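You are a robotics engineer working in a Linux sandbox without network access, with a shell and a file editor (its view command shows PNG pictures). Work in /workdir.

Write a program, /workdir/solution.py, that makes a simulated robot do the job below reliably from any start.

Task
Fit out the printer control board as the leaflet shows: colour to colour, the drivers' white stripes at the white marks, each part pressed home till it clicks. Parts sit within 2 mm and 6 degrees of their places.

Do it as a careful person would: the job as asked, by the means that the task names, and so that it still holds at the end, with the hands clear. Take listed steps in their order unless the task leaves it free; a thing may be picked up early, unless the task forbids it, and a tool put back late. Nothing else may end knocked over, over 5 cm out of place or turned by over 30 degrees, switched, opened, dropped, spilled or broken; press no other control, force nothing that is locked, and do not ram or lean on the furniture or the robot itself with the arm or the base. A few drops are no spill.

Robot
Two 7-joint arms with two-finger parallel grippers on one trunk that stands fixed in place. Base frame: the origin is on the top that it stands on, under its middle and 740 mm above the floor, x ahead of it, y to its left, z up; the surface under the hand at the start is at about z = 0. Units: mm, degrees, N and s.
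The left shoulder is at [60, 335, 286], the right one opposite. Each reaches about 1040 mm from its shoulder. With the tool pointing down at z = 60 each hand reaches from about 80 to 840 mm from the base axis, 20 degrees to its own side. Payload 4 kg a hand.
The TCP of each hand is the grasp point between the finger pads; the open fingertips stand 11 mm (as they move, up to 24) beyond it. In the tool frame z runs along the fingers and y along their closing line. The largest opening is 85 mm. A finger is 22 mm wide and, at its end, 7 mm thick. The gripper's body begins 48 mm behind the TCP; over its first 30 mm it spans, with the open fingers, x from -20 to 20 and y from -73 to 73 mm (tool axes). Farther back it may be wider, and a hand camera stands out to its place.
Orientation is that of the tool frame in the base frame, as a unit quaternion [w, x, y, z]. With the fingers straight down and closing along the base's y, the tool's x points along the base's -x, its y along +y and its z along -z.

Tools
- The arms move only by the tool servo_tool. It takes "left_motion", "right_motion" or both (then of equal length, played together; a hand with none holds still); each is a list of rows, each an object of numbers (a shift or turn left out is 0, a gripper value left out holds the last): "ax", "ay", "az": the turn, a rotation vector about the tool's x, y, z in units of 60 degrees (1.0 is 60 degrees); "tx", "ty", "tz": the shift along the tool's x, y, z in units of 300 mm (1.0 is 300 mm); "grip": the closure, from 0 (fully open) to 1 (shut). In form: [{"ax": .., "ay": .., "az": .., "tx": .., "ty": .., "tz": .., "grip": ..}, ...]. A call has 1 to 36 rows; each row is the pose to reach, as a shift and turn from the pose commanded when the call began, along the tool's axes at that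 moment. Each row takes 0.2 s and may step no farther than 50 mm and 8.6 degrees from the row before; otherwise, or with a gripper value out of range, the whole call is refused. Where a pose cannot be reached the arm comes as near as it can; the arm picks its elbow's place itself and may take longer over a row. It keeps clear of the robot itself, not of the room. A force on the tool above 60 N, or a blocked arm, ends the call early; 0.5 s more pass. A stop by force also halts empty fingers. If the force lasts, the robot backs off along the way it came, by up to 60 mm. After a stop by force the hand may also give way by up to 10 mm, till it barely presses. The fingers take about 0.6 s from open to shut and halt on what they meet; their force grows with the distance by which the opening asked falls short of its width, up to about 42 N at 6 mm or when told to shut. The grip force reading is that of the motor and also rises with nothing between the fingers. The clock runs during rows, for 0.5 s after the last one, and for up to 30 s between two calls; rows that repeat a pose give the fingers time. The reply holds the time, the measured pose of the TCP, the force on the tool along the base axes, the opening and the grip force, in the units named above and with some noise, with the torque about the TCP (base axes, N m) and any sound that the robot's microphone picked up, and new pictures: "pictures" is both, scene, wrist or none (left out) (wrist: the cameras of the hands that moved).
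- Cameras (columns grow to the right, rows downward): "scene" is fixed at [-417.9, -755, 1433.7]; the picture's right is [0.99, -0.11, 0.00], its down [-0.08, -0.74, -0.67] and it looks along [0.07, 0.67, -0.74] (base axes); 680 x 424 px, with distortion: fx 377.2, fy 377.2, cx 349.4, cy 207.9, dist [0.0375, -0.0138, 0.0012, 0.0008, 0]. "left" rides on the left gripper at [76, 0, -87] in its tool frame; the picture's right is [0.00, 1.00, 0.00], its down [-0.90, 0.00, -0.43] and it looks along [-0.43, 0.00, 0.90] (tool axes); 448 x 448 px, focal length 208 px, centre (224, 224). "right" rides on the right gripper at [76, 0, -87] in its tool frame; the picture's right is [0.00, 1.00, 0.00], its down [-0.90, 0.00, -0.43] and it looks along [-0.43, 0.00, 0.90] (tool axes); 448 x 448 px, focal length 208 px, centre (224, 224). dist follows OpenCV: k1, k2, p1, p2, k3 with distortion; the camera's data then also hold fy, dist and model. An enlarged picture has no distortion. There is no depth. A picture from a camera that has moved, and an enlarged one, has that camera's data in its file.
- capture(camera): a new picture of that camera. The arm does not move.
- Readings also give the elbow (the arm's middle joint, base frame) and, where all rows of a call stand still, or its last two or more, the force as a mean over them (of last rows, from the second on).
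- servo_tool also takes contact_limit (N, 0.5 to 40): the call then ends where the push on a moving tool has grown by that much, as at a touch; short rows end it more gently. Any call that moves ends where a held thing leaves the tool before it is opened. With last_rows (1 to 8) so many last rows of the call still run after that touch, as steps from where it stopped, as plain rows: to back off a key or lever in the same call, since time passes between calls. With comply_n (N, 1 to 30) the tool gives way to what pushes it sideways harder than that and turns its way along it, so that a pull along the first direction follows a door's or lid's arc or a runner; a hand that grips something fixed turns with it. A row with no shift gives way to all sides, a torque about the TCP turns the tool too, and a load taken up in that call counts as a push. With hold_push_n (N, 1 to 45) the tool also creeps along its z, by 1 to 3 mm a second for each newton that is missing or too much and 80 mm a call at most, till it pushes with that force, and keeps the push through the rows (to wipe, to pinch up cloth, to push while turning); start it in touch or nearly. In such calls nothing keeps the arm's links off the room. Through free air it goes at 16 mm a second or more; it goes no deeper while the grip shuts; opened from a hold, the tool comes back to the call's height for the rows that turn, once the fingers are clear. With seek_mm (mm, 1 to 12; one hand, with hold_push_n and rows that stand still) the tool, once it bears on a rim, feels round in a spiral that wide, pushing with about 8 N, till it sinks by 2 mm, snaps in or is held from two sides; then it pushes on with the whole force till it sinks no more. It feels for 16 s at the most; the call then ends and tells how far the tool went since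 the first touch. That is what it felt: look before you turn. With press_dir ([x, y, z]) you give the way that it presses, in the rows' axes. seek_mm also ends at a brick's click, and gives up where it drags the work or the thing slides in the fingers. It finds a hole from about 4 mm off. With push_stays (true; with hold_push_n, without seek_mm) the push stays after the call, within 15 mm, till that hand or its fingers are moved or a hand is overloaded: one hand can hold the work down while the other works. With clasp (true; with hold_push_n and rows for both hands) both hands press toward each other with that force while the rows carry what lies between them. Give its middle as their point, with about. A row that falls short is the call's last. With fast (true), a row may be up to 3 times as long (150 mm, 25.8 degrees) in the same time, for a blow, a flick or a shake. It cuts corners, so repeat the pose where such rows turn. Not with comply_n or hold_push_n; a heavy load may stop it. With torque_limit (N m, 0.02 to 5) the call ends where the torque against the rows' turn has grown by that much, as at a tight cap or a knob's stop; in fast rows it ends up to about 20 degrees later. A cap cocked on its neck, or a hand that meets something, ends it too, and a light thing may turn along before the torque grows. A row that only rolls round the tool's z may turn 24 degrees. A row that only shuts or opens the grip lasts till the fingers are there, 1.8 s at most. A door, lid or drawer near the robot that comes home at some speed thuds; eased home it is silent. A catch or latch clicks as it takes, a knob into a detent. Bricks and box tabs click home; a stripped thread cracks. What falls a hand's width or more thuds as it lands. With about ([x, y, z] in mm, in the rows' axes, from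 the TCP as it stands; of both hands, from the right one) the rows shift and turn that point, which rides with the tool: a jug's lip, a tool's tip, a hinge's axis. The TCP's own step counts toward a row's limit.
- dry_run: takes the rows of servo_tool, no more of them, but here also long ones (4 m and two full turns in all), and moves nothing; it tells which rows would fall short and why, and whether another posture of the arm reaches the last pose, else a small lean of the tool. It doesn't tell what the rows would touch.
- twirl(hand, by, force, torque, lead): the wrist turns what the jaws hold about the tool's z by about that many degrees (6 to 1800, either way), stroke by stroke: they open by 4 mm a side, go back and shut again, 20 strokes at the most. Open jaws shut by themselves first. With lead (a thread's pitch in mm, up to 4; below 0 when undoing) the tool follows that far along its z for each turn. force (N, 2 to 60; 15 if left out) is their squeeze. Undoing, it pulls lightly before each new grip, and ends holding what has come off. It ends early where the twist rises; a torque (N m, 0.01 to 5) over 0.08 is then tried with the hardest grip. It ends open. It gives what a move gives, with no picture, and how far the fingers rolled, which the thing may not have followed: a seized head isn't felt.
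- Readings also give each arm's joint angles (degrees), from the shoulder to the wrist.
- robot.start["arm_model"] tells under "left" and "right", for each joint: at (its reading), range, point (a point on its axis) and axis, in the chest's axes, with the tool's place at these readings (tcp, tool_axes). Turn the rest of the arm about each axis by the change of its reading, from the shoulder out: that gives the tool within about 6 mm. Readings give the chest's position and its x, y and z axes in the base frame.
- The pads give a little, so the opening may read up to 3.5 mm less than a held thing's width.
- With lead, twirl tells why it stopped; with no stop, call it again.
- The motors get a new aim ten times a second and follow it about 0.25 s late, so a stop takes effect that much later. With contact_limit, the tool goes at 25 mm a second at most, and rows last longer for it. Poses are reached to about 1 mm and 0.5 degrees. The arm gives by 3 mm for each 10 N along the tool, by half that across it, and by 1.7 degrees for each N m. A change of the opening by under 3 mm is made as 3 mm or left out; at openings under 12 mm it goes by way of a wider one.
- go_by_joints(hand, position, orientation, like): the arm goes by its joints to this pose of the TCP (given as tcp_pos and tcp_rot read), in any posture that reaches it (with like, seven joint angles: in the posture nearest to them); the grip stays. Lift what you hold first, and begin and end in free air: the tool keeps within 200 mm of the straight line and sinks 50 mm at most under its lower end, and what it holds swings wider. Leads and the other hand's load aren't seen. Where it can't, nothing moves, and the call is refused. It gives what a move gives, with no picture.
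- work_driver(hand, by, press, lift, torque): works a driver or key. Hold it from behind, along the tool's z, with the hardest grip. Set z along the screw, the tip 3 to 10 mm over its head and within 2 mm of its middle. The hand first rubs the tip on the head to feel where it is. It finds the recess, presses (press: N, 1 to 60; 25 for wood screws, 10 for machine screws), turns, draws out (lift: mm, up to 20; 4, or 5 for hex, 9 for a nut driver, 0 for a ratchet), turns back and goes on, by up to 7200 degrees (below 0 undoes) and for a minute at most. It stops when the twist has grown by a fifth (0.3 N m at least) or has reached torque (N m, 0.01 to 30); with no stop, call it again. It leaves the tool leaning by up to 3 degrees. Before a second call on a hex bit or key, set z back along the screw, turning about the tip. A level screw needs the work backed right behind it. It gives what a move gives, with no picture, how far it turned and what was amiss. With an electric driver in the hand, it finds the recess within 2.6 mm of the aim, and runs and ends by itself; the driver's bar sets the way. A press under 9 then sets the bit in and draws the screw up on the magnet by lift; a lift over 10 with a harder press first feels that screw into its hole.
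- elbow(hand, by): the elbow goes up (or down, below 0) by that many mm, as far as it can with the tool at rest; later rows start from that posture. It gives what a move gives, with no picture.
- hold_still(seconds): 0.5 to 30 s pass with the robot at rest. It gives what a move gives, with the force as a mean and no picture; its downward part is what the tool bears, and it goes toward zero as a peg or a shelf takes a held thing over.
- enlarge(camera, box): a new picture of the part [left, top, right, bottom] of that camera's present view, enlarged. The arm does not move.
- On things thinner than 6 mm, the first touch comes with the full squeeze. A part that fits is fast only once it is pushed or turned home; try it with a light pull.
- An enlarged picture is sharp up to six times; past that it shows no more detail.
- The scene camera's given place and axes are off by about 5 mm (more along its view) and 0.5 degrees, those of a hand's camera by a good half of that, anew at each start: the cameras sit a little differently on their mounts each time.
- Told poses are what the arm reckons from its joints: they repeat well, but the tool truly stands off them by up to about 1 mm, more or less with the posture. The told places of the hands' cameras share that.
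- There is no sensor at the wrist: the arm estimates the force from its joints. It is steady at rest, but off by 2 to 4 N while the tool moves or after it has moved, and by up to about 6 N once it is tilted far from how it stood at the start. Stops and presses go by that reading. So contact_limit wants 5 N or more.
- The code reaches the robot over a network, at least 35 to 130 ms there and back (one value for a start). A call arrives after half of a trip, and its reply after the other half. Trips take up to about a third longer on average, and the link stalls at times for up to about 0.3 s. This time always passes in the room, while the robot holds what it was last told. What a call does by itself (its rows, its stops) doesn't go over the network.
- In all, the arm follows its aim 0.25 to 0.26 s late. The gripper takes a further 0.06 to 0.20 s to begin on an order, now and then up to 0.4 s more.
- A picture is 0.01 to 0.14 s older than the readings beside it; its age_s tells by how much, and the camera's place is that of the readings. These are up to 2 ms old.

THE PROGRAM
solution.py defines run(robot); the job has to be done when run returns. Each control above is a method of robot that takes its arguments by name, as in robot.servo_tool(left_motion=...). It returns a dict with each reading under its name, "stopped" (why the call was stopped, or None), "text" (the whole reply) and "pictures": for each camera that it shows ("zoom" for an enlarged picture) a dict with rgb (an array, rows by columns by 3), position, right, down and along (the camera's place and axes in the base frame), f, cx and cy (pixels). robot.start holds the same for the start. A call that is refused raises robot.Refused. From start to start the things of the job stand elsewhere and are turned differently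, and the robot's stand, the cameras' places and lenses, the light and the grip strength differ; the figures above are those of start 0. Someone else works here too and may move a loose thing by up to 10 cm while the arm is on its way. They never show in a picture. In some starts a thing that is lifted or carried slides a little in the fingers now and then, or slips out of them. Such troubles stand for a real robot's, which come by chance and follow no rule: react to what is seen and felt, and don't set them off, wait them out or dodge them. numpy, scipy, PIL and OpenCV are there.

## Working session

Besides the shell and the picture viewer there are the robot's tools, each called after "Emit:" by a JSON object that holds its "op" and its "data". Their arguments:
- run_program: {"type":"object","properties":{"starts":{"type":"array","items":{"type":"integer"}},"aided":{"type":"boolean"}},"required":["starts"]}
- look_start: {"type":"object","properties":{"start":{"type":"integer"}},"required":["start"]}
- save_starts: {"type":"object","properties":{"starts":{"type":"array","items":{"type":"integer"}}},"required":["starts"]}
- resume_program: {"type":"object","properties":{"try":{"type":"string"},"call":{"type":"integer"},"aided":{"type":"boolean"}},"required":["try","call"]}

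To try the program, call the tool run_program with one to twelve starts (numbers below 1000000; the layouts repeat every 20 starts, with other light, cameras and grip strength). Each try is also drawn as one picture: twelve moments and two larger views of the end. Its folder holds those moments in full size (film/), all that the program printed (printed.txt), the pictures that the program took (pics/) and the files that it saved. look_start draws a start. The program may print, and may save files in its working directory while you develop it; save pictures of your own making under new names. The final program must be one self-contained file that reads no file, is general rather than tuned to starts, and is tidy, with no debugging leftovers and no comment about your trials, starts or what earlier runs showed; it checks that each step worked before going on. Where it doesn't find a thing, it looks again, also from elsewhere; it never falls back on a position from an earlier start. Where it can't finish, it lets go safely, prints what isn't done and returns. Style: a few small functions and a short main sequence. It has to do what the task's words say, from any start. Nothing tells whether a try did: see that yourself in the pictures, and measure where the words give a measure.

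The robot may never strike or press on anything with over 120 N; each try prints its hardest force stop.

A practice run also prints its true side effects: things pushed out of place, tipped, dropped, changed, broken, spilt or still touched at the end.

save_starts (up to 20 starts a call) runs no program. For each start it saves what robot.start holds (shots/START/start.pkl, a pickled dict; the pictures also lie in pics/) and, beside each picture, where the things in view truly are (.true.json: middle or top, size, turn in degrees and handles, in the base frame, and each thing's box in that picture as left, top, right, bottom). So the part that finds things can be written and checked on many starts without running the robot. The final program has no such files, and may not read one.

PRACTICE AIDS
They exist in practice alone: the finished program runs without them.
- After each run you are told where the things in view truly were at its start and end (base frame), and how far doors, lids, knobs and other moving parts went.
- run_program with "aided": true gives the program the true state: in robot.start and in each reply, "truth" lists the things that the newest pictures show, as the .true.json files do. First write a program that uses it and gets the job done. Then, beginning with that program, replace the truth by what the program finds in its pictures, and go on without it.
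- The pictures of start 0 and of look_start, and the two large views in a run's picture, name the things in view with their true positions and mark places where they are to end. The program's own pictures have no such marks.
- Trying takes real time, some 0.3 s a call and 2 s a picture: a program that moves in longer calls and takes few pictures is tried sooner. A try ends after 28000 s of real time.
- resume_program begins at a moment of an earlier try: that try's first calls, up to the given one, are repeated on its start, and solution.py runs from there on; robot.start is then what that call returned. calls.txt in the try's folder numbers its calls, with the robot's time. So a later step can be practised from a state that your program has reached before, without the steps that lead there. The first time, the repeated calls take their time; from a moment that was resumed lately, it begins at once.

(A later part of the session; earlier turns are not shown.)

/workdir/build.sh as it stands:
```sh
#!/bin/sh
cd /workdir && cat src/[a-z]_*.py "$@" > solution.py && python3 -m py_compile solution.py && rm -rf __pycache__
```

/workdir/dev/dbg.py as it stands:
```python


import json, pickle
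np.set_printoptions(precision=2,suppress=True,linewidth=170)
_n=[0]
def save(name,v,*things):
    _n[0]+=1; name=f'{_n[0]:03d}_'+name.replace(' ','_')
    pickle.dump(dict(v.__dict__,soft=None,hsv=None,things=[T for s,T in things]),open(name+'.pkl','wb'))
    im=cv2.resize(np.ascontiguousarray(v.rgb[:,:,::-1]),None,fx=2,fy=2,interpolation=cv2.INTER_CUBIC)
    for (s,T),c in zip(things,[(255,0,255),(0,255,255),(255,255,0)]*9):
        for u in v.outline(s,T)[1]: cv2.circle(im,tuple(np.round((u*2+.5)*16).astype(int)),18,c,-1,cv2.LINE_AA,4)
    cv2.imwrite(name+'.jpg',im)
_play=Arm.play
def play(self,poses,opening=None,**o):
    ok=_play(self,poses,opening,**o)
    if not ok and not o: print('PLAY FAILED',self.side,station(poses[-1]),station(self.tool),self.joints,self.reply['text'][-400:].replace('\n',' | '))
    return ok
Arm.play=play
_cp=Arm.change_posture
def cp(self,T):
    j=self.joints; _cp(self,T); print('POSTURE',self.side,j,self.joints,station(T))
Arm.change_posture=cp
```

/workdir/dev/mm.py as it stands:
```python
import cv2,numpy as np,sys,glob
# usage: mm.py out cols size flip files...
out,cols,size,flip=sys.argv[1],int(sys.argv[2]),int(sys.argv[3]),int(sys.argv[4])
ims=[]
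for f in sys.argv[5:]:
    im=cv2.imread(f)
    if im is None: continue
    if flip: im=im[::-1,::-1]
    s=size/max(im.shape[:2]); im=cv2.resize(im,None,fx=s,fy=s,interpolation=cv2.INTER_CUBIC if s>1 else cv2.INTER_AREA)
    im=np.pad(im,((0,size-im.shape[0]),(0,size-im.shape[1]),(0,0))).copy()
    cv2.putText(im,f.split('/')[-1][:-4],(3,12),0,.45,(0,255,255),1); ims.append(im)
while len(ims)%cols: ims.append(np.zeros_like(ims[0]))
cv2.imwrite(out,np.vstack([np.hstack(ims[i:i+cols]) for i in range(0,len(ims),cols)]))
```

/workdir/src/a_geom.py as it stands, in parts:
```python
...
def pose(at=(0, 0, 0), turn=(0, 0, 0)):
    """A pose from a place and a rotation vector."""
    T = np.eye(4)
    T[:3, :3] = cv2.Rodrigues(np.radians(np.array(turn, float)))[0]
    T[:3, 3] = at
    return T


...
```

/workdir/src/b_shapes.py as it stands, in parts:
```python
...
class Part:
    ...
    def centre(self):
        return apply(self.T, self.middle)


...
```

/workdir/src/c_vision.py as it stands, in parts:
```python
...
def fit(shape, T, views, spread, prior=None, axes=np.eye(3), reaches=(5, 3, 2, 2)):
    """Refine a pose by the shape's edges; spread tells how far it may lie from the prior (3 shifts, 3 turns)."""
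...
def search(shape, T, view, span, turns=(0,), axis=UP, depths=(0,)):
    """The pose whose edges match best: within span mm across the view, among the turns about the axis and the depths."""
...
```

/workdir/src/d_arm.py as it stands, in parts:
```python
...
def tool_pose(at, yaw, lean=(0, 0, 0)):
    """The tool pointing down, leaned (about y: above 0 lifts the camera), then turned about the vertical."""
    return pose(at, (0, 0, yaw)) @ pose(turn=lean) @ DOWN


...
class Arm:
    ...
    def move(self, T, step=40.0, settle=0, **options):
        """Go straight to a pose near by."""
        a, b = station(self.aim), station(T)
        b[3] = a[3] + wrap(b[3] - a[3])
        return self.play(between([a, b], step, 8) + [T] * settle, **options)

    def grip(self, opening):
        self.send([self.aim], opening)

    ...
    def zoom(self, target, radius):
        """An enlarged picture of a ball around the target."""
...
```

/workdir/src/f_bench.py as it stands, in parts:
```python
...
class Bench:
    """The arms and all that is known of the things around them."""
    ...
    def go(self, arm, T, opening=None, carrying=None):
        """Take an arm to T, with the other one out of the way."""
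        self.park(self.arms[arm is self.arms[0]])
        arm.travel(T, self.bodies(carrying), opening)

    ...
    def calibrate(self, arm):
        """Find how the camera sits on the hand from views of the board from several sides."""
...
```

```bash
cd /workdir && cut -c1-420 runs/011_start1/printed.txt
```

```text
calib right [ 318.96 -177.54  139.6   -15.      0.     -0.      0.  ] 0.7263978984197289 [ 300.89 -173.81    7.59  -85.3     0.08   -0.08    0.  ]
calib right [ 302.   -155.44  139.6    90.      0.     -0.     -0.  ] 0.7065578682095863 [ 303.41 -174.18    7.5   -85.35    0.17    0.04   -0.  ]
calib right [ 293.22 -188.21  139.6  -120.     -0.     -0.     -0.  ] 0.7416350805990084 [ 302.26 -171.56    7.77  -85.36    0.08    0.11    0.  ]
calib right [ 285.04 -168.46  139.6   165.     -0.     -0.      0.  ] 0.7347223144057704 [ 303.99 -172.51    7.6   -85.33   -0.01    0.17   -0.  ]
hand eye [ 0.64 -1.98  7.4   0.04  0.08  0.03  0.48 -1.61  0.04  0.02  0.01 -0.  ] 0.35801829407875374
calib left [ 293.63 -188.33  139.64 -120.     -0.     -0.     -0.  ] 0.8254797320884998 [ 301.52 -173.39   -0.29  -85.34   -0.25   -0.12   -0.  ]
calib left [ 290.   -160.71  139.64  135.     -0.     -0.      0.  ] 0.8045640811751273 [ 301.61 -172.42   -0.39  -85.32   -0.07    0.33   -0.  ]
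calib left [ 319.37 -177.67  139.64  -15.      0.     -0.      0.  ] 0.8212873011841308 [ 302.79 -173.57   -0.32  -85.32    0.2    -0.2    -0.  ]
calib left [ 311.19 -157.92  139.64   60.     -0.     -0.      0.  ] 0.7970725249027881 [ 302.74 -172.45   -0.39  -85.32    0.27    0.16   -0.  ]
hand eye [-0.22  0.44 -0.44  0.24  0.11  0.05  0.52 -0.7  -0.01  0.    0.01 -0.  ] 0.17999789273133615
DRY [ 203.9 -313.8   80.  -180.     0.    15.    -0. ] 0 left hand would fall short: row 1 (row 1: the arm would meet the other arm; short by 15.0 mm and 9.0 degrees; no clear posture reaches the last pose from here; it does with the tool turned by [-14.0, 0.0, -4.0] degrees about the base axes)
DRY [ 235. -308.   33.  -17.    0.  -50.   -0.] 0 left hand would fall short: row 1 (row 1: the arm would meet the other arm; short by 69.0 mm and 30.0 degrees; no clear posture reaches the last pose from here; it does with the tool turned by [-9.0, 3.0, -12.0] degrees about the base axes)
DRY [ 300. -600.   33.    0.    0.   -0.    0.] 5.539362236399833 left hand would fall short: row 1 (row 1: joint 4 at its end (1 is at the shoulder); short by 252.0 mm and 33.0 degrees; no clear posture reaches the last pose from here)
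DRY [ 200. -330.   33.    0.    0.   -0.    0.] 3.3276720843914998 right hand would fall short: row 1 (row 1: joint 4 at its end (1 is at the shoulder); short by 146.0 mm and 43.0 degrees; no clear posture reaches the last pose from here; it does with the tool turned by [0.0, 30.0, 0.0] degrees about the base axes)
DRY [ 300. -130.   33.    0.    0.   55.    0.] 0 right hand would fall short: row 1 (row 1: joint 1, 7 at its end (1 is at the shoulder); short by 162.0 mm and 37.0 degrees; another posture of the arm reaches the last pose)
DRY [ 300. -130.   33. -180.    0.   55.   -0.] 1.795390049607769 right hand would fall short: row 1 (row 1: joint 4 at its end (1 is at the shoulder); short by 340.0 mm and 45.0 degrees; no clear posture reaches the last pose from here; it does with the tool turned by [0.0, -15.0, 0.0] degrees about the base axes)
DRY [250.   0.  33.   0.   0. -55.   0.] 0 right hand would fall short: row 1 (row 1: joint 4 at its end (1 is at the shoulder); short by 398.0 mm and 77.0 degrees; no clear posture reaches the last pose from here; it does with the tool turned by [-9.0, 0.0, -12.0] degrees about the base axes)
== green driver left 1 [ 0.    0.   30.96] [233.    15.    38.96  90.     0.    -0.    -0.  ] [ 328.85 -156.8    48.01   94.67   -0.     -0.01   -0.  ]
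pre [-0.35 -0.32 -0.22  0.25 -0.   -0.   -0.  ] 0.8316806983203022
    down t 67.0 F [-0.6 -1.1 -0.7] w 30.8 0.0 stopped False None
   off [ 0.02 -0.15  0.75]
    grip t 68.2 F [-1.4 -1.3  1.7] w 0.0 32.3 stopped False None
   closed shift [1.72 0.46 0.76] [ 0.1  -0.06 -0.35] match 0.15
    lift t 69.7 F [-0.8 -2.3  0.7] w 0.0 32.3 stopped False None
   lifted shift [1.05 0.11 0.65] [-0.07  0.9   0.22] match 0.11
    hover t 73.2 F [-0.8  0.3 -1.2] w 0.0 32.4 stopped False None
   hover shift [1.7  0.06 1.15] [ 0.04  0.18 -0.  ] match 0.12
   board [-0.22 -0.07  0.16] [-0.    0.01 -0.  ] 0.505841231708014
   over [ 0.13 -0.01  7.27  0.    0.03 -0.31 -0.  ]
    in t 76.3 F [ 0.5 -0.1 -0.1] w 0.0 32.3 stopped False None
   at [-0.25  0.22 -0.03  0.    0.03 -0.31 -0.  ]
     push [ 0.3 -1.1  1.6] [-0.14  0.31 -1.13  0.    0.03 -0.31 -0.  ] 
     push [ 0.5 -1.   1. ] [-0.25  0.22 -3.13  0.    0.03 -0.31 -0.  ] 
     push [ 0.1 -1.   1. ] [ 0.37  0.47 -4.23  0.    0.03 -0.31 -0.  ] 
     push [ 1.3 -1.3  1.7] [ 0.69  0.64 -4.43  0.    0.03 -0.31 -0.  ] 
     push [0.3 0.6 6.1] [ 0.69  0.64 -4.43  0.    0.03 -0.31 -0.  ] 
     push [0.1 1.4 8. ] [ 0.69  0.64 -4.43  0.    0.03 -0.31 -0.  ] 
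     push [-0.5  2.8 11.6] [ 0.69  0.64 -4.43  0.    0.03 -0.31 -0.  ] 
     push [-0.2  1.9 12.8] [ 0.73  0.7  -4.41  0.    0.1  -0.56 -0.  ] 
     push [-0.7  3.2 16.4] [ 0.78  0.64 -4.41  0.    0.01 -0.63  0.  ] 
     push [-1.   4.  18.1] [ 0.78  0.64 -4.41  0.    0.01 -0.63  0.  ] 
     push [ 0.2  3.6 20.9] [ 0.82  0.69 -4.39 -0.    0.25 -0.89 -0.  ] 
     push [ 0.3  2.2 22.6] [ 0.73  0.59 -4.41 -0.16 -0.06 -0.55 -0.  ] 
     push [-0.5  3.6 26.1] [ 0.83  0.69 -4.4   0.    0.09 -0.72 -0.  ] 
     push [-0.8  4.4 27.8] [ 0.83  0.69 -4.4   0.    0.09 -0.72 -0.  ] 
     push [-1.2  3.9 30.7] [ 0.78  0.65 -4.4   0.    0.01 -0.8  -0.  ] 
     push [-1.1  2.8 31.7] [ 0.82  0.7  -4.48  0.    0.08 -1.04 -0.  ] 
     relax [ 0.9 -1.6  1.1] [ 0.56  0.46 -4.38 -0.08  0.   -0.96 -0.  ] 
   pushed shift [-1.85 -0.18 -0.31] [ 0.03 -3.76 -0.03] match 0.23
   at [-1.65  0.63 -4.07  0.1  -0.    2.86 -0.  ]
    open t 95.5 F [ 0.3 -1.3 -1.9] w 24.8 0.0 stopped False None
    up t 96.9 F [-0.9 -1.2 -1.5] w 24.8 0.2 stopped False None
   aim [0. 0. 0.]
== green heatsink left 1 [ 0.    0.   27.18] [ 320.     62.     35.18 -153.     -0.     -0.      0.  ] [ 326.64 -157.04   54.49    4.67    0.01    0.      0.  ]
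pre [-0.38  0.48  0.02 -0.08 -0.   -0.   -0.  ] 0.7170074059912278
    down t 104.4 F [-1.   0.   0.1] w 22.0 0.1 stopped False None
   off [ 0.04 -0.44 -0.7 ]
    grip t 105.5 F [-0.5 -0.2  0.8] w 12.7 39.9 stopped False None
   closed shift [-0.33  0.09  0.24] [ 0.15 -0.42  0.26] match 0.59
    lift t 107.0 F [ 0.6  0.2 -0.5] w 12.7 40.1 stopped False None
   lifted shift [-0.39  0.    0.6 ] [0.04 0.67 0.12] match 0.60
PLAY FAILED left [ 325.9  -157.23   58.82    4.84    0.09   -0.23   -0.  ] [324.6  -92.7   95.7   65.35   0.13  -0.22   0.  ] [ 27.8  51.9 -54.4  91.2  46.4  62.1  19.8] dth: 85.3 | right_grip_force: 0.0 | right_joint angles: [56.5, -26.8, 80.8, 96.2, 26.4, 88.4, -32.3] | right_elbow: [-32.9, -490.0, 663.8] | left joints allow a turn about the tool's z of: [170.0, -280.0] | chest position: [-0.0, -0.1, 285.7] | chest
the left arm was stopped on its way
== red fuse right 1 [-3.77  0.   34.33] [ 215.45 -392.46   34.38 -178.     -0.    -40.     -0.  ] [ 270.35 -155.74   41.66   94.67    0.     49.99    0.  ]
look [ 0.17 -0.79 -0.41 -0.   -2.43  0.   -0.  ] 0.5674924268485254
pre [ 0.25  0.11 -0.34  0.    0.11 -0.01 -0.  ] 0.9130655517645752
    down t 135.0 F [ 0.  -0.9  6.5] w 29.3 0.0 stopped False None
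   off [ 0.25 -0.13 -1.06]
    grip t 136.4 F [0.2 0.3 7.4] w 18.8 40.2 stopped False None
   closed shift [ 0.08 -0.27  0.01] [-0.11 -0.35 -0.23] match 0.83
    lift t 137.9 F [-1.9 -0.8  1.3] w 18.8 39.7 stopped False None
   lifted shift [-1.48  0.17  2.09] [ 0.01 -0.21  0.01] match 0.77
    hover t 144.8 F [0.8 1.9 2.4] w 18.8 40.1 stopped False None
   hover shift [-0.48  0.07  0.77] [-0.14 -0.46 -0.03] match 0.79
   board [ 0.5  -0.08  0.02] [-0.   -0.    0.04] 0.7971892263910171
   over [-0.58 -0.2   8.4  -0.05  0.34 -0.02 -0.  ]
    in t 147.7 F [0.2 1.6 6.5] w 18.8 39.6 stopped False None
   at [-0.33 -0.3   1.94  0.02  0.3  -0.35 -0.  ]
     push [0.1 1.1 5.3] [-0.4  -0.2   1.56 -0.05  0.33 -0.38 -0.  ] 
     push [-0.2  1.4  7.2] [-0.26 -0.05  1.47 -0.01  0.21 -0.63  0.  ] 
     push [ 0.4 -0.4  9.8] [-0.29 -0.07  1.13 -0.16  0.28 -0.78  0.  ] 
     push [ 0.3  1.  12.9] [-0.09 -0.09  0.43 -0.16  0.28 -0.78  0.  ] 
     push [ 0.5  0.7 14.9] [-0.14  0.07 -0.24 -0.13  0.34 -1.07 -0.  ] 
     push [ 0.7  0.6 17.7] [-0.32 -0.06 -0.71 -0.16  0.26 -1.14  0.  ] 
     push [ 0.7 -1.  15.1] [-0.06 -0.24 -3.54 -0.2   0.19 -1.07 -0.  ] snap
     relax [ 0.6 -0.4  0.7] [-0.01 -0.17 -3.49 -0.09  0.22 -1.18 -0.  ] snap
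   pushed shift [ 0.07 -0.02 -0.1 ] [-0.01 -0.33 -0.06] match 0.76
   at [-0.14 -0.16 -3.41 -0.02  0.14 -0.78 -0.  ]
    open t 157.6 F [0.2 0.3 0.1] w 23.7 0.1 stopped False None
    up t 159.0 F [-1.2  1.6  0.2] w 23.7 0.1 stopped False None
   aim [0.15 0.38 0.3 ]
== blue fuse right 0 [ 3.3  -0.   35.97] [ 244.12 -455.     45.6  -180.      0.    -15.     -0.  ] [ 281.02 -205.03   52.33 -175.29   -0.    -15.      0.  ]
pre [-0.76  0.29 -0.25  1.46 -0.   -0.   -0.  ] 0.33909143148040904
    down t 170.1 F [ 0.5 -0.4  2.5] w 14.8 0.1 stopped False None
   off [0.69 0.68 0.35]
    grip t 171.3 F [ 0.1 -0.4  1.4] w 5.2 37.2 stopped False None
   closed shift [ 0.    0.77 -0.04] [0.13 1.5  0.34] match 0.60
    lift t 172.7 F [ 1.5 -1.7  1.3] w 5.2 36.8 stopped False None
   lifted shift [-0.06 -0.12  0.09] [ 0.61  0.09 -0.21] match 0.61
    hover t 175.9 F [ 0.  -0.9  1.3] w 5.2 36.8 stopped False None
   hover shift [ 0.01 -0.01  0.05] [-0.2  -0.29 -0.37] match 0.61
   board [ 0.03  0.1  -0.17] [0.   0.01 0.07] 0.6709788096921864
   over [ 0.33 -0.27  7.6   0.06 -0.13  0.14  0.  ]
    in t 178.9 F [ 1.8 -1.1 -0.7] w 4.8 37.3 stopped True None
   at [ 0.72 -0.09  3.8   0.08 -0.14  0.03  0.  ]
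     push [ 0.1 -0.4  2.1] [ 0.72 -0.09  3.8   0.08 -0.14  0.03  0.  ] 
     push [-0.3 -0.8  8.4] [ 0.62 -0.16  3.82  0.08 -0.25  0.03  0.  ] 
     push [-0.8 -1.5 10.3] [ 0.63 -0.06  3.32  0.08 -0.25  0.03  0.  ] 
     push [-1.3 -1.8 12.2] [ 0.61 -0.02  2.73  0.09 -0.37 -0.08 -0.  ] 
     push [-0.4 -1.7 13.4] [ 0.58 -0.28  0.9   0.09 -0.14 -0.09 -0.  ] 
     push [-2.3  0.5 14.5] [ 0.65 -0.02 -0.22  0.06 -0.02  0.14  0.  ] snap
     relax [-2.7 -0.4  0.4] [ 0.63 -0.01 -0.21  0.08 -0.02  0.02  0.  ] snap
   pushed shift [ 0.03 -0.04 -0.02] [-0.06  0.06 -0.08] match 0.41
   at [ 0.57  0.05 -0.21  0.27  0.07  0.03 -0.  ]
    open t 187.8 F [-1.1 -1.2  1.4] w 9.9 0.0 stopped False None
    up t 189.2 F [-1.6  0.3  2.5] w 9.9 0.1 stopped False None
   aim [-0.38  0.15  0.23]
green terminal block no grasp
orange terminal block no grasp
== purple radio module right 1 [-2.92  0.   27.47] [ 290.   -441.65   36.82  -90.     -0.     20.     -0.  ] [ 277.23 -232.69   43.37   94.78    0.     20.      0.  ]
pre [-2.38  1.14 -0.16 -0.08 -0.    0.01  0.  ] 0.7174552817040663
    down t 197.1 F [-0.1  0.1  0.9] w 34.0 0.0 stopped False None
   off [-0.13 -0.03  0.35]
    grip t 198.3 F [-0.1 -0.4  0.2] w 23.9 39.7 stopped False None
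   closed shift [ 0.58  0.35 -0.52] [ 0.06  0.91 -0.  ] match 0.72
    lift t 199.8 F [ 0.3 -0.9  0.5] w 23.9 40.0 stopped False None
   lifted shift [-0.13 -0.01  0.18] [0.06 0.05 0.08] match 0.62
    hover t 207.1 F [-0.1 -0.4  1.5] w 23.9 40.0 stopped False None
   hover shift [-0.54 -0.16  0.74] [ 0.06 -1.72 -0.05] match 0.42
   board [-0.6   0.24  0.07] [-0.    0.   -0.04] 0.5319274724688013
   over [ 0.04  0.19  8.49  0.1  -0.28 -0.06  0.  ]
    in t 210.0 F [-1.6 -0.5 -0.5] w 23.9 39.8 stopped True None
   at [-0.22  0.25  4.48  0.09 -0.21 -0.14 -0.  ]
     push [-3.5  0.9  3.8] [-0.16  0.1   4.49  0.1  -0.28 -0.06  0.  ] 
     push [-1.   0.4  5.9] [-0.18  0.14  4.52  0.09 -0.19  0.18  0.  ] 
     push [-1.4 -0.1  9.9] [-0.18  0.14  4.02  0.17 -0.18  0.19 -0.  ] 
     push [-2.1  0.4 12.2] [-0.09  0.03  3.32  0.17 -0.18  0.19 -0.  ] 
     push [ 0.9  1.6 10.8] [-0.06  0.04  1.44  0.2  -0.33  0.36 -0.  ] 
     push [-0.4 -0.3 13.1] [-0.16  0.13  0.14  0.17 -0.17  0.35 -0.  ] snap
     relax [-0.9  2.3  0.5] [-0.16  0.13  0.14  0.17 -0.17  0.35 -0.  ] snap
   pushed shift [-0.06  0.12 -0.15] [ 0.07 -0.58 -0.3 ] match 0.56
   at [ 0.    0.27  0.26  0.5  -0.1  -0.2   0.  ]
    open t 218.4 F [-0.2  0.9  0.6] w 28.8 0.1 stopped False None
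    up t 219.8 F [-1.2  1.9 -1.6] w 28.8 0.0 stopped False None
   aim [0. 0. 0.]
== teal fan bridge right 1 [-0.52  0.   25.56] [ 368.   -396.71   33.51  -90.     -0.      5.      0.  ] [ 329.85 -172.21   66.18  -85.27   -0.01    5.     -0.  ]
pre [-0.46  0.97 -0.27 -0.06  0.   -0.01  0.  ] 0.6549930402418846
    down t 229.8 F [-0.2 -0.7  0.8] w 53.6 0.0 stopped False None
   off [-0.07  0.04 -0.34]
    grip t 231.6 F [ 0.1 -0.8  0.9] w 44.0 39.5 stopped False None
   closed shift [0.04 0.14 0.33] [-0.   -0.36 -0.01] match 0.63
    lift t 233.1 F [ 0.3 -0.9 -0.6] w 44.0 39.3 stopped False None
   lifted shift [-0.04 -0.01 -0.  ] [ 0.05 -0.34  0.03] match 0.62
    hover t 236.0 F [ 0.7 -1.2  2.5] w 44.0 39.5 stopped False None
   hover shift [ 0.04  0.04 -0.08] [-0.03  0.06  0.08] match 0.57
   board [ 0.6  -0.2  -0.12] [ 0.   -0.    0.01] 0.712148020667714
   over [-0.4  -0.32 11.16  0.05 -0.11  0.01  0.  ]
    in t 239.3 F [ 0.3 -1.9  4. ] w 44.0 39.4 stopped False None
   at [-0.23 -0.02  0.94  0.05 -0.12 -0.32 -0.  ]
     push [-1.8 -1.5  9.8] [-0.19  0.01  0.84 -0.03 -0.05 -0.4  -0.  ] 
     push [-2.3 -0.6 12.8] [-0.15  0.11  0.75  0.05 -0.04 -0.24 -0.  ] 
     push [-1.1 -1.2 18.3] [-0.06 -0.    0.65  0.13 -0.03 -0.24 -0.  ] 
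     push [-1.8 -0.8 18.5] [ 0.04 -0.01 -0.35  0.05 -0.04 -0.24 -0.  ] snap
     relax [-2.2 -0.7  4.4] [ 0.04 -0.01 -0.35  0.05 -0.04 -0.24 -0.  ] snap
   pushed shift [-0.64  0.11  0.04] [-0.04  0.12 -0.03] match 0.39
   at [ 0.62  0.09 -0.46  0.21 -0.04 -0.04  0.  ]
    open t 245.6 F [-0.9 -0.2 -0.3] w 49.6 0.0 stopped False None
    up t 246.8 F [-0.3 -0.2 -1.1] w 49.6 0.2 stopped False None
   aim [ 0.   -0.3   0.23]
```

```bash
cd /workdir && python3 dev/mm.py dev/m.png 4 400 0 runs/011_start1/00[1237-9]*.jpg runs/011_start1/*radio*.jpg runs/011_start1/*hover_teal*.jpg runs/011_start1/*done_teal*.jpg runs/011_start1/*lifted_red*.jpg runs/011_start1/*done_red*.jpg; grep -n "stopped\|slip" runs/011_start1/calls.txt | head
```

```text
(no output)
```

View /workdir/dev/m.png

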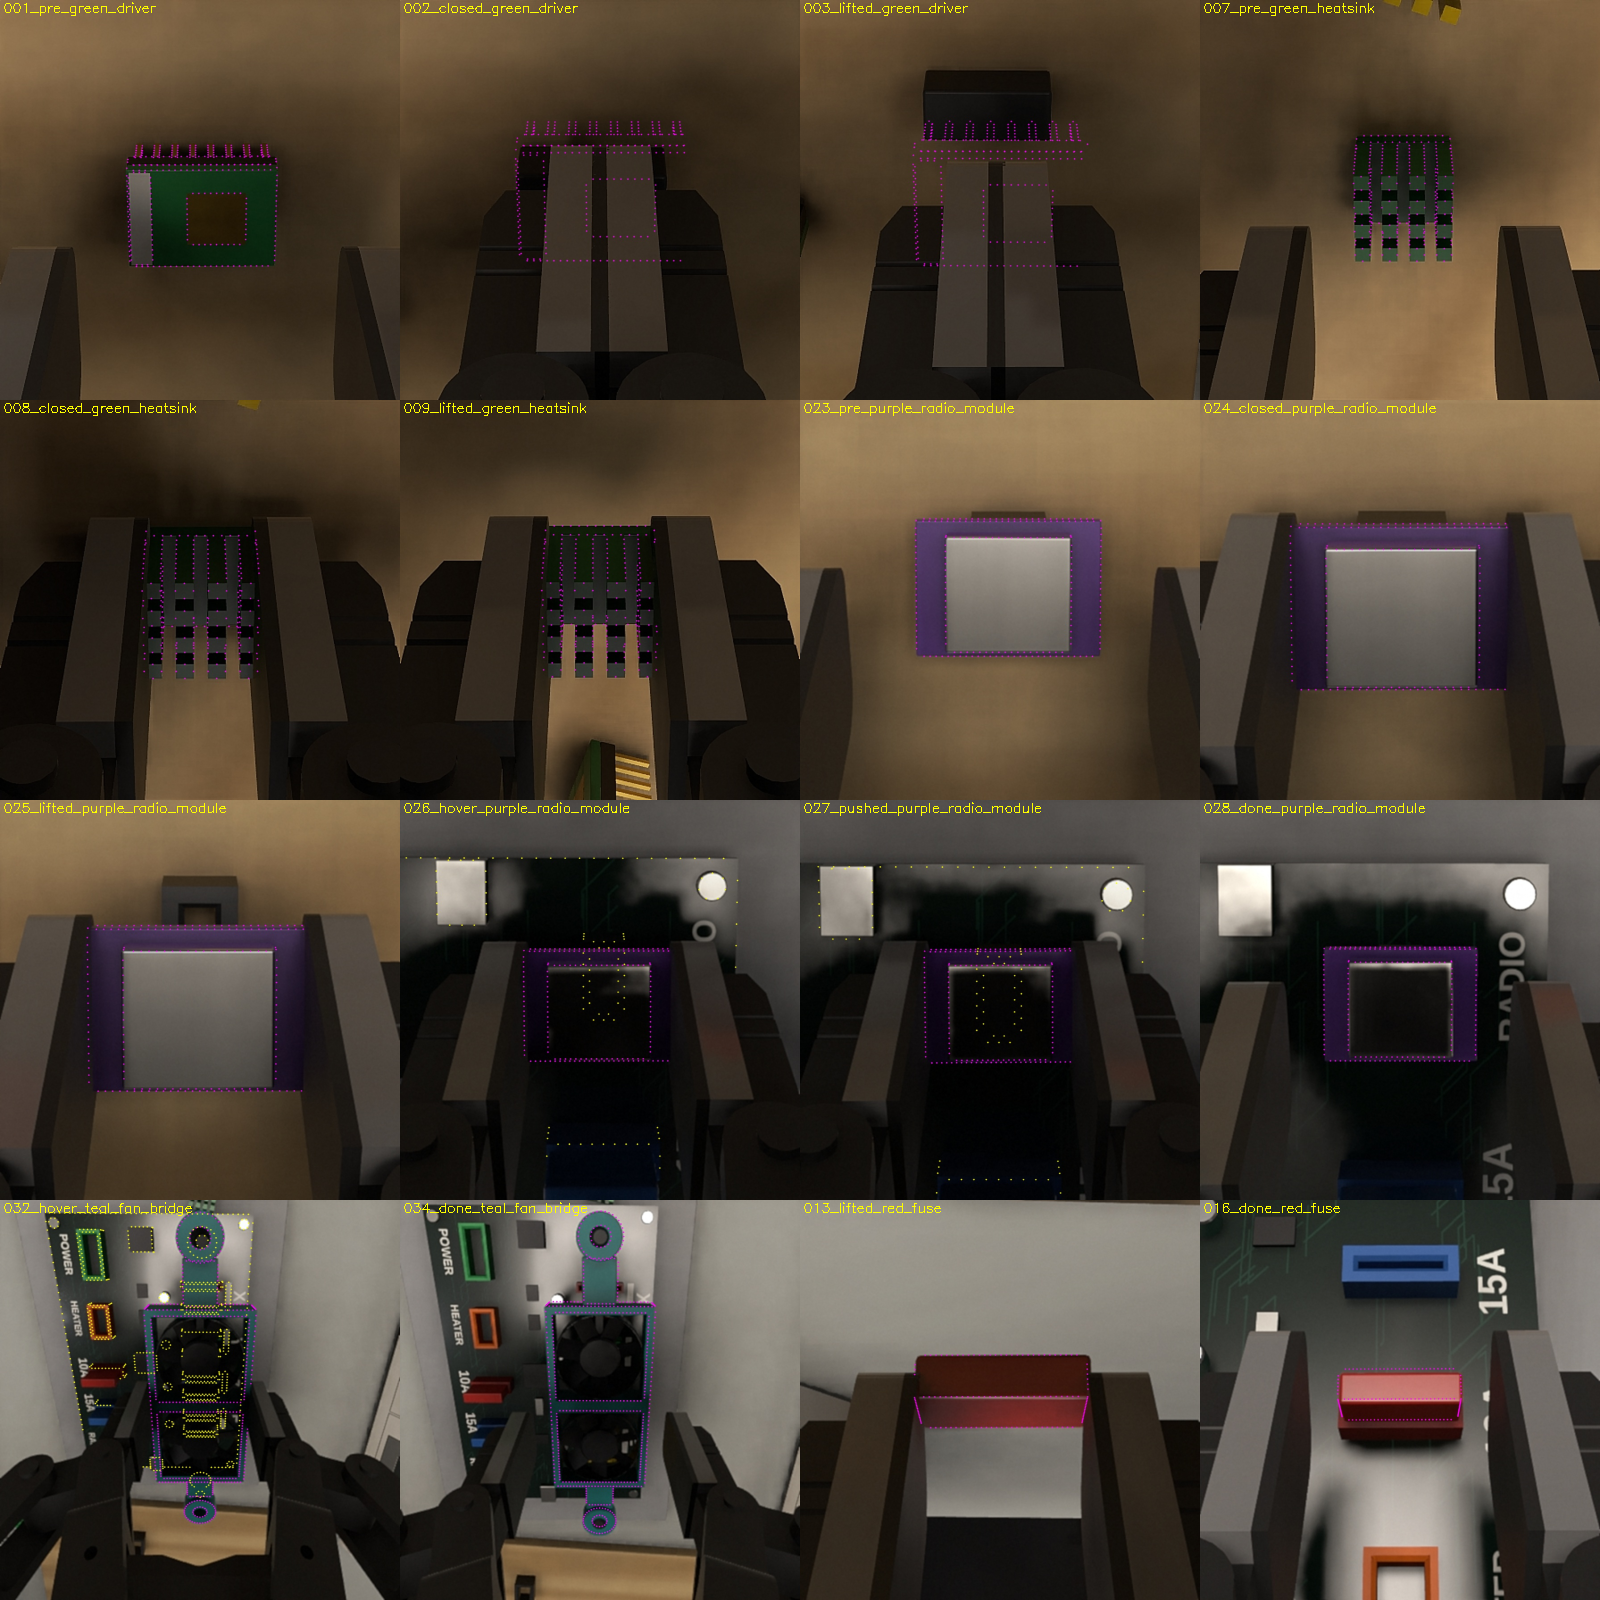

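```bash
cd /workdir && cat > dev/exp2.py <<'EOF'

def run(robot):
    bench=Bench(robot); L,R=bench.arms
    bench.board=pose((302,-173,0),(0,0,-85)); P={p.name:p for p in bench.parts}
    for c,xy in (('red',(233,95)),('green',(233,15)),('blue',(283,95)),('yellow',(283,15))): P[c+' driver'].T=pose((*xy,8),(0,0,-90))
    bench.scenery=[(np.array([[(-210,0,-20),(210,330,0)]],float),pose((456,-132,0),(0,0,-86))@pose(turn=(54,0,0)))]
    bench.calibrate(L); arm=L
    for part,how in zip(bench.parts[:4],([0],[19,0],[0],[19,0])):
        G=lambda d: part.T@tool_pose((0,0,10.1-d+24.2),180)
        bench.go(arm,G(-20),30)
        v=bench.zoom(arm,part.centre(),part.radius*1.4,part)
        part.T=fit(part.shape,search(part.shape,part.T,v,3,(-2,0,2)),[v],(1.5,1.5,1,.1,.1,3))
        for d in (6,5,4,3.5,3,3,2.5,2.5,2,2,1.5,1.5,1,1):
            arm.move(G(d+2),step=10); arm.move(G(d),settle=1); z=(arm.tool-G(0))[:3,3]
            w=[]
            for o in how: arm.grip(o); w.append((arm.width,arm.reply['left_grip_force'],arm.reply.get('heard')))
            print(part.name,d,z,w,arm.force,arm.reply['stopped'])
            if arm.width<10: break
            arm.grip(30)
        arm.grip(30); arm.move(G(-20),step=10); save('end',bench.zoom(arm,part.centre(),60,part),(part.shape,part.T))
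EOF
./build.sh dev/dbg.py dev/exp2.py
```

```text
(no output)
```

Emit:
{"op": "run_program", "data": {"starts": [1]}}

```text
start 1: the program ran to its end; ended at 205 s after 195 calls; force stops 1, the hardest at 60 N; side effects: none; picture: runs/012_start1/film.png
truly, at the start (base frame, mm): printer control board middle [302.0, -173.0, 25.0], turned -85.0 degrees; red stepper driver middle [233.0, 95.0, 13.0], turned -90.0 degrees; green stepper driver middle [233.0, 15.0, 13.0], turned -90.0 degrees; blue stepper driver middle [283.0, 95.0, 13.0], turned -90.0 degrees; yellow stepper driver middle [283.0, 15.0, 13.0], turned -90.0 degrees; red heat sink middle [375.0, 126.0, 14.0], turned 162.0 degrees; green heat sink middle [320.0, 62.0, 14.0], turned -153.0 degrees; blue heat sink middle [395.0, 55.0, 14.0], turned -164.0 degrees; yellow heat sink middle [353.0, 76.0, 14.0], turned -82.0 degrees; red fuse middle [200.0, -393.0, 11.0], turned -179.0 degrees; blue fuse middle [238.0, -455.0, 19.0], turned -90.0 degrees; green terminal block middle [201.0, -319.0, 15.0], turned -35.0 degrees; orange terminal block middle [254.0, -314.0, 15.0], turned -107.0 degrees; radio module middle [290.0, -435.0, 17.0], turned -90.0 degrees; fan bridge middle [368.0, -395.0, 14.0], turned -90.0 degrees; control board leaflet middle [553.0, -125.0, 133.0], turned -86.0 degrees
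truly, at the end (base frame, mm): printer control board middle [302.0, -173.0, 25.0], turned -85.0 degrees; red stepper driver middle [242.0, 94.0, 13.0], turned -89.0 degrees; green stepper driver middle [253.0, 17.0, 18.0], turned -90.0 degrees; blue stepper driver middle [297.0, 94.0, 13.0], turned -91.0 degrees; yellow stepper driver middle [286.0, 14.0, 13.0], turned -89.0 degrees; red heat sink middle [377.0, 125.0, 14.0], turned 162.0 degrees; green heat sink middle [322.0, 61.0, 14.0], turned -153.0 degrees; blue heat sink middle [397.0, 54.0, 14.0], turned -164.0 degrees; yellow heat sink middle [355.0, 75.0, 14.0], turned -82.0 degrees; red fuse middle [200.0, -393.0, 11.0], turned -179.0 degrees; blue fuse middle [238.0, -455.0, 19.0], turned -90.0 degrees; green terminal block middle [201.0, -319.0, 15.0], turned -35.0 degrees; orange terminal block middle [254.0, -314.0, 15.0], turned -107.0 degrees; radio module middle [290.0, -435.0, 17.0], turned -90.0 degrees; fan bridge middle [368.0, -395.0, 14.0], turned -90.0 degrees; driver parts board middle [310.0, 54.0, 8.0], turned -90.0 degrees
)] [-0.4  0.3  7.3] None
green driver 6 [-0.07  0.19 -6.13] [(20.4, 19.5, None), (20.4, 38.4, None)] [-0.1 -1.2 -0.1] None
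green driver 5 [-0.07  0.49 -4.73] [(20.4, 19.1, None), (20.4, 39.0, None)] [-1.5 -1.2 -0.7] None
green driver 4 [ 0.43 -0.01 -4.53] [(20.4, 19.1, None), (20.4, 39.2, None)] [-0.3  0.3 -0.7] None
green driver 3.5 [-0.27 -0.21 -4.03] [(20.4, 19.3, None), (20.4, 38.5, None)] [-0.1 -1.9 -0.9] None
green driver 3 [ 0.23  0.09 -3.13] [(20.4, 17.9, None), (20.4, 39.3, None)] [-0.6 -2.2  1.6] None
green driver 3 [ 0.03 -0.71 -2.93] [(20.4, 18.5, None), (20.4, 39.1, None)] [-1.2 -0.6  0.2] None
green driver 2.5 [ 0.43 -0.21 -2.63] [(20.4, 17.9, None), (20.4, 39.4, None)] [ 1.  -1.6 -0.4] None
green driver 2.5 [ 0.73 -0.11 -2.23] [(19.2, 0.1, None), (0.0, 30.2, None)] [ 0.5 -1.2  4.2] None
blue driver 6 [ 0.18 -0.73 -6.15] [(20.4, 39.5, None)] [-0.2 -1.5  0.9] None
blue driver 5 [ 0.48  0.47 -5.55] [(20.4, 40.0, None)] [-0.5 -1.3  0.3] None
blue driver 4 [-0.62  0.37 -4.45] [(20.4, 39.7, None)] [-1.6 -1.9  0.8] None
blue driver 3.5 [ 0.18 -0.93 -3.45] [(20.4, 39.7, None)] [ 0.8 -0.6 -1.3] None
blue driver 3 [-0.22 -0.23 -2.85] [(20.4, 40.2, None)] [ 1.8 -2.   0.5] None
blue driver 3 [-0.02 -0.33 -3.15] [(20.4, 39.7, None)] [0.3 0.2 0.2] None
blue driver 2.5 [-0.22  0.27 -2.55] [(20.4, 39.8, None)] [ 0.4 -0.8  1.5] None
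blue driver 2.5 [-0.12  0.17 -2.75] [(20.4, 39.4, None)] [-0.9 -1.2  0. ] None
blue driver 2 [ 0.08  0.07 -2.35] [(0.0, 32.0, None)] [-0.4  0.5  0.8] stopped in row 1 (left hand): the held thing left the tool; the commanded pose is now the measured one
yellow driver 6 [ 0.13 -0.47 -6.36] [(20.4, 19.8, None), (20.4, 38.5, None)] [ 1.1 -0.5  0.7] None
yellow driver 5 [-0.07 -0.07 -4.86] [(20.4, 19.6, None), (20.4, 39.0, None)] [ 0.1 -2.  -2. ] None
yellow driver 4 [ 0.03  0.03 -3.66] [(20.4, 5.6, None), (20.4, 37.3, None)] [-1.1 -1.6 -1.2] None
yellow driver 3.5 [-0.07  0.13 -3.46] [(20.4, 18.5, None), (20.4, 39.4, None)] [-1.4 -1.2 -1. ] None
yellow driver 3 [-0.27  0.13 -3.36] [(20.4, 18.0, None), (20.4, 39.4, None)] [-0.3 -2.  -0.8] None
yellow driver 3 [-0.17 -0.27 -3.66] [(20.4, 17.5, None), (20.4, 38.0, None)] [ 0.7 -1.   0.5] None
yellow driver 2.5 [ 0.33 -0.27 -2.76] [(20.4, 17.7, None), (20.4, 37.8, None)] [-2.   1.9 -0.2] None
yellow driver 2.5 [ 0.33 -0.47 -2.46] [(20.4, 17.8, None), (20.4, 37.6, None)] [ 0.5 -0.4  1.6] None
yellow driver 2 [ 0.43  0.33 -1.86] [(18.8, 0.1, None), (0.0, 30.0, None)] [-0.3  0.8  4.7] None
```

```bash
cd /workdir && cut -c1-200 runs/012_start1/printed.txt | head -30
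```

```text
calib left [ 319.56 -173.    139.6     0.      0.     -0.      0.  ] 0.8116896339287851 [ 302.77 -173.24   -0.41  -85.33    0.26   -0.18   -0.  ]
calib left [ 293.22 -157.79  139.6   120.      0.     -0.      0.  ] 0.8214550316503197 [ 302.1  -172.22   -0.18  -85.31   -0.      0.36    0.  ]
calib left [ 293.22 -188.21  139.6  -120.     -0.     -0.     -0.  ] 0.8253509493843459 [ 301.46 -173.61   -0.21  -85.32   -0.22   -0.13    0.  ]
calib left [ 310.78 -157.79  139.6    60.     -0.     -0.      0.  ] 0.8049437404180365 [ 302.65 -172.46   -0.25  -85.31    0.26    0.18    0.  ]
hand eye [-0.19  0.44 -0.35  0.25  0.1   0.05  0.51 -0.6  -0.01  0.01  0.01 -0.01] 0.20601971072769487
red driver 6 [ 0.19 -0.53 -5.92] [(20.4, 40.0, None)] [-1.4 -0.4  0.2] None
red driver 5 [-0.11 -0.63 -5.22] [(20.4, 39.8, None)] [ 0.2 -1.9 -1.3] None
red driver 4 [ 0.29  0.37 -4.32] [(20.4, 39.8, None)] [ 0.6 -1.3  0.8] None
red driver 3.5 [ 0.29  0.07 -3.22] [(20.4, 40.1, None)] [-0.2 -0.3 -2.5] None
red driver 3 [ 0.19 -0.13 -3.32] [(20.4, 40.0, None)] [ 1.3 -0.7 -2.1] None
red driver 3 [-0.11  0.37 -2.92] [(20.4, 40.2, None)] [-0.6 -0.9 -1. ] None
red driver 2.5 [ 0.19 -0.33 -2.42] [(20.4, 39.6, None)] [-0.4 -0.5 -1. ] None
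red driver 2.5 [-0.11  0.17 -2.22] [(20.4, 40.1, None)] [-2.1 -3.7 -1.1] None
red driver 2 [-0.11 -0.53 -2.02] [(0.0, 30.0, None)] [-0.4  0.3  7.3] None
green driver 6 [-0.07  0.19 -6.13] [(20.4, 19.5, None), (20.4, 38.4, None)] [-0.1 -1.2 -0.1] None
green driver 5 [-0.07  0.49 -4.73] [(20.4, 19.1, None), (20.4, 39.0, None)] [-1.5 -1.2 -0.7] None
green driver 4 [ 0.43 -0.01 -4.53] [(20.4, 19.1, None), (20.4, 39.2, None)] [-0.3  0.3 -0.7] None
green driver 3.5 [-0.27 -0.21 -4.03] [(20.4, 19.3, None), (20.4, 38.5, None)] [-0.1 -1.9 -0.9] None
green driver 3 [ 0.23  0.09 -3.13] [(20.4, 17.9, None), (20.4, 39.3, None)] [-0.6 -2.2  1.6] None
green driver 3 [ 0.03 -0.71 -2.93] [(20.4, 18.5, None), (20.4, 39.1, None)] [-1.2 -0.6  0.2] None
green driver 2.5 [ 0.43 -0.21 -2.63] [(20.4, 17.9, None), (20.4, 39.4, None)] [ 1.  -1.6 -0.4] None
green driver 2.5 [ 0.73 -0.11 -2.23] [(19.2, 0.1, None), (0.0, 30.2, None)] [ 0.5 -1.2  4.2] None
blue driver 6 [ 0.18 -0.73 -6.15] [(20.4, 39.5, None)] [-0.2 -1.5  0.9] None
blue driver 5 [ 0.48  0.47 -5.55] [(20.4, 40.0, None)] [-0.5 -1.3  0.3] None
blue driver 4 [-0.62  0.37 -4.45] [(20.4, 39.7, None)] [-1.6 -1.9  0.8] None
blue driver 3.5 [ 0.18 -0.93 -3.45] [(20.4, 39.7, None)] [ 0.8 -0.6 -1.3] None
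blue driver 3 [-0.22 -0.23 -2.85] [(20.4, 40.2, None)] [ 1.8 -2.   0.5] None
blue driver 3 [-0.02 -0.33 -3.15] [(20.4, 39.7, None)] [0.3 0.2 0.2] None
blue driver 2.5 [-0.22  0.27 -2.55] [(20.4, 39.8, None)] [ 0.4 -0.8  1.5] None
blue driver 2.5 [-0.12  0.17 -2.75] [(20.4, 39.4, None)] [-0.9 -1.2  0. ] None
```

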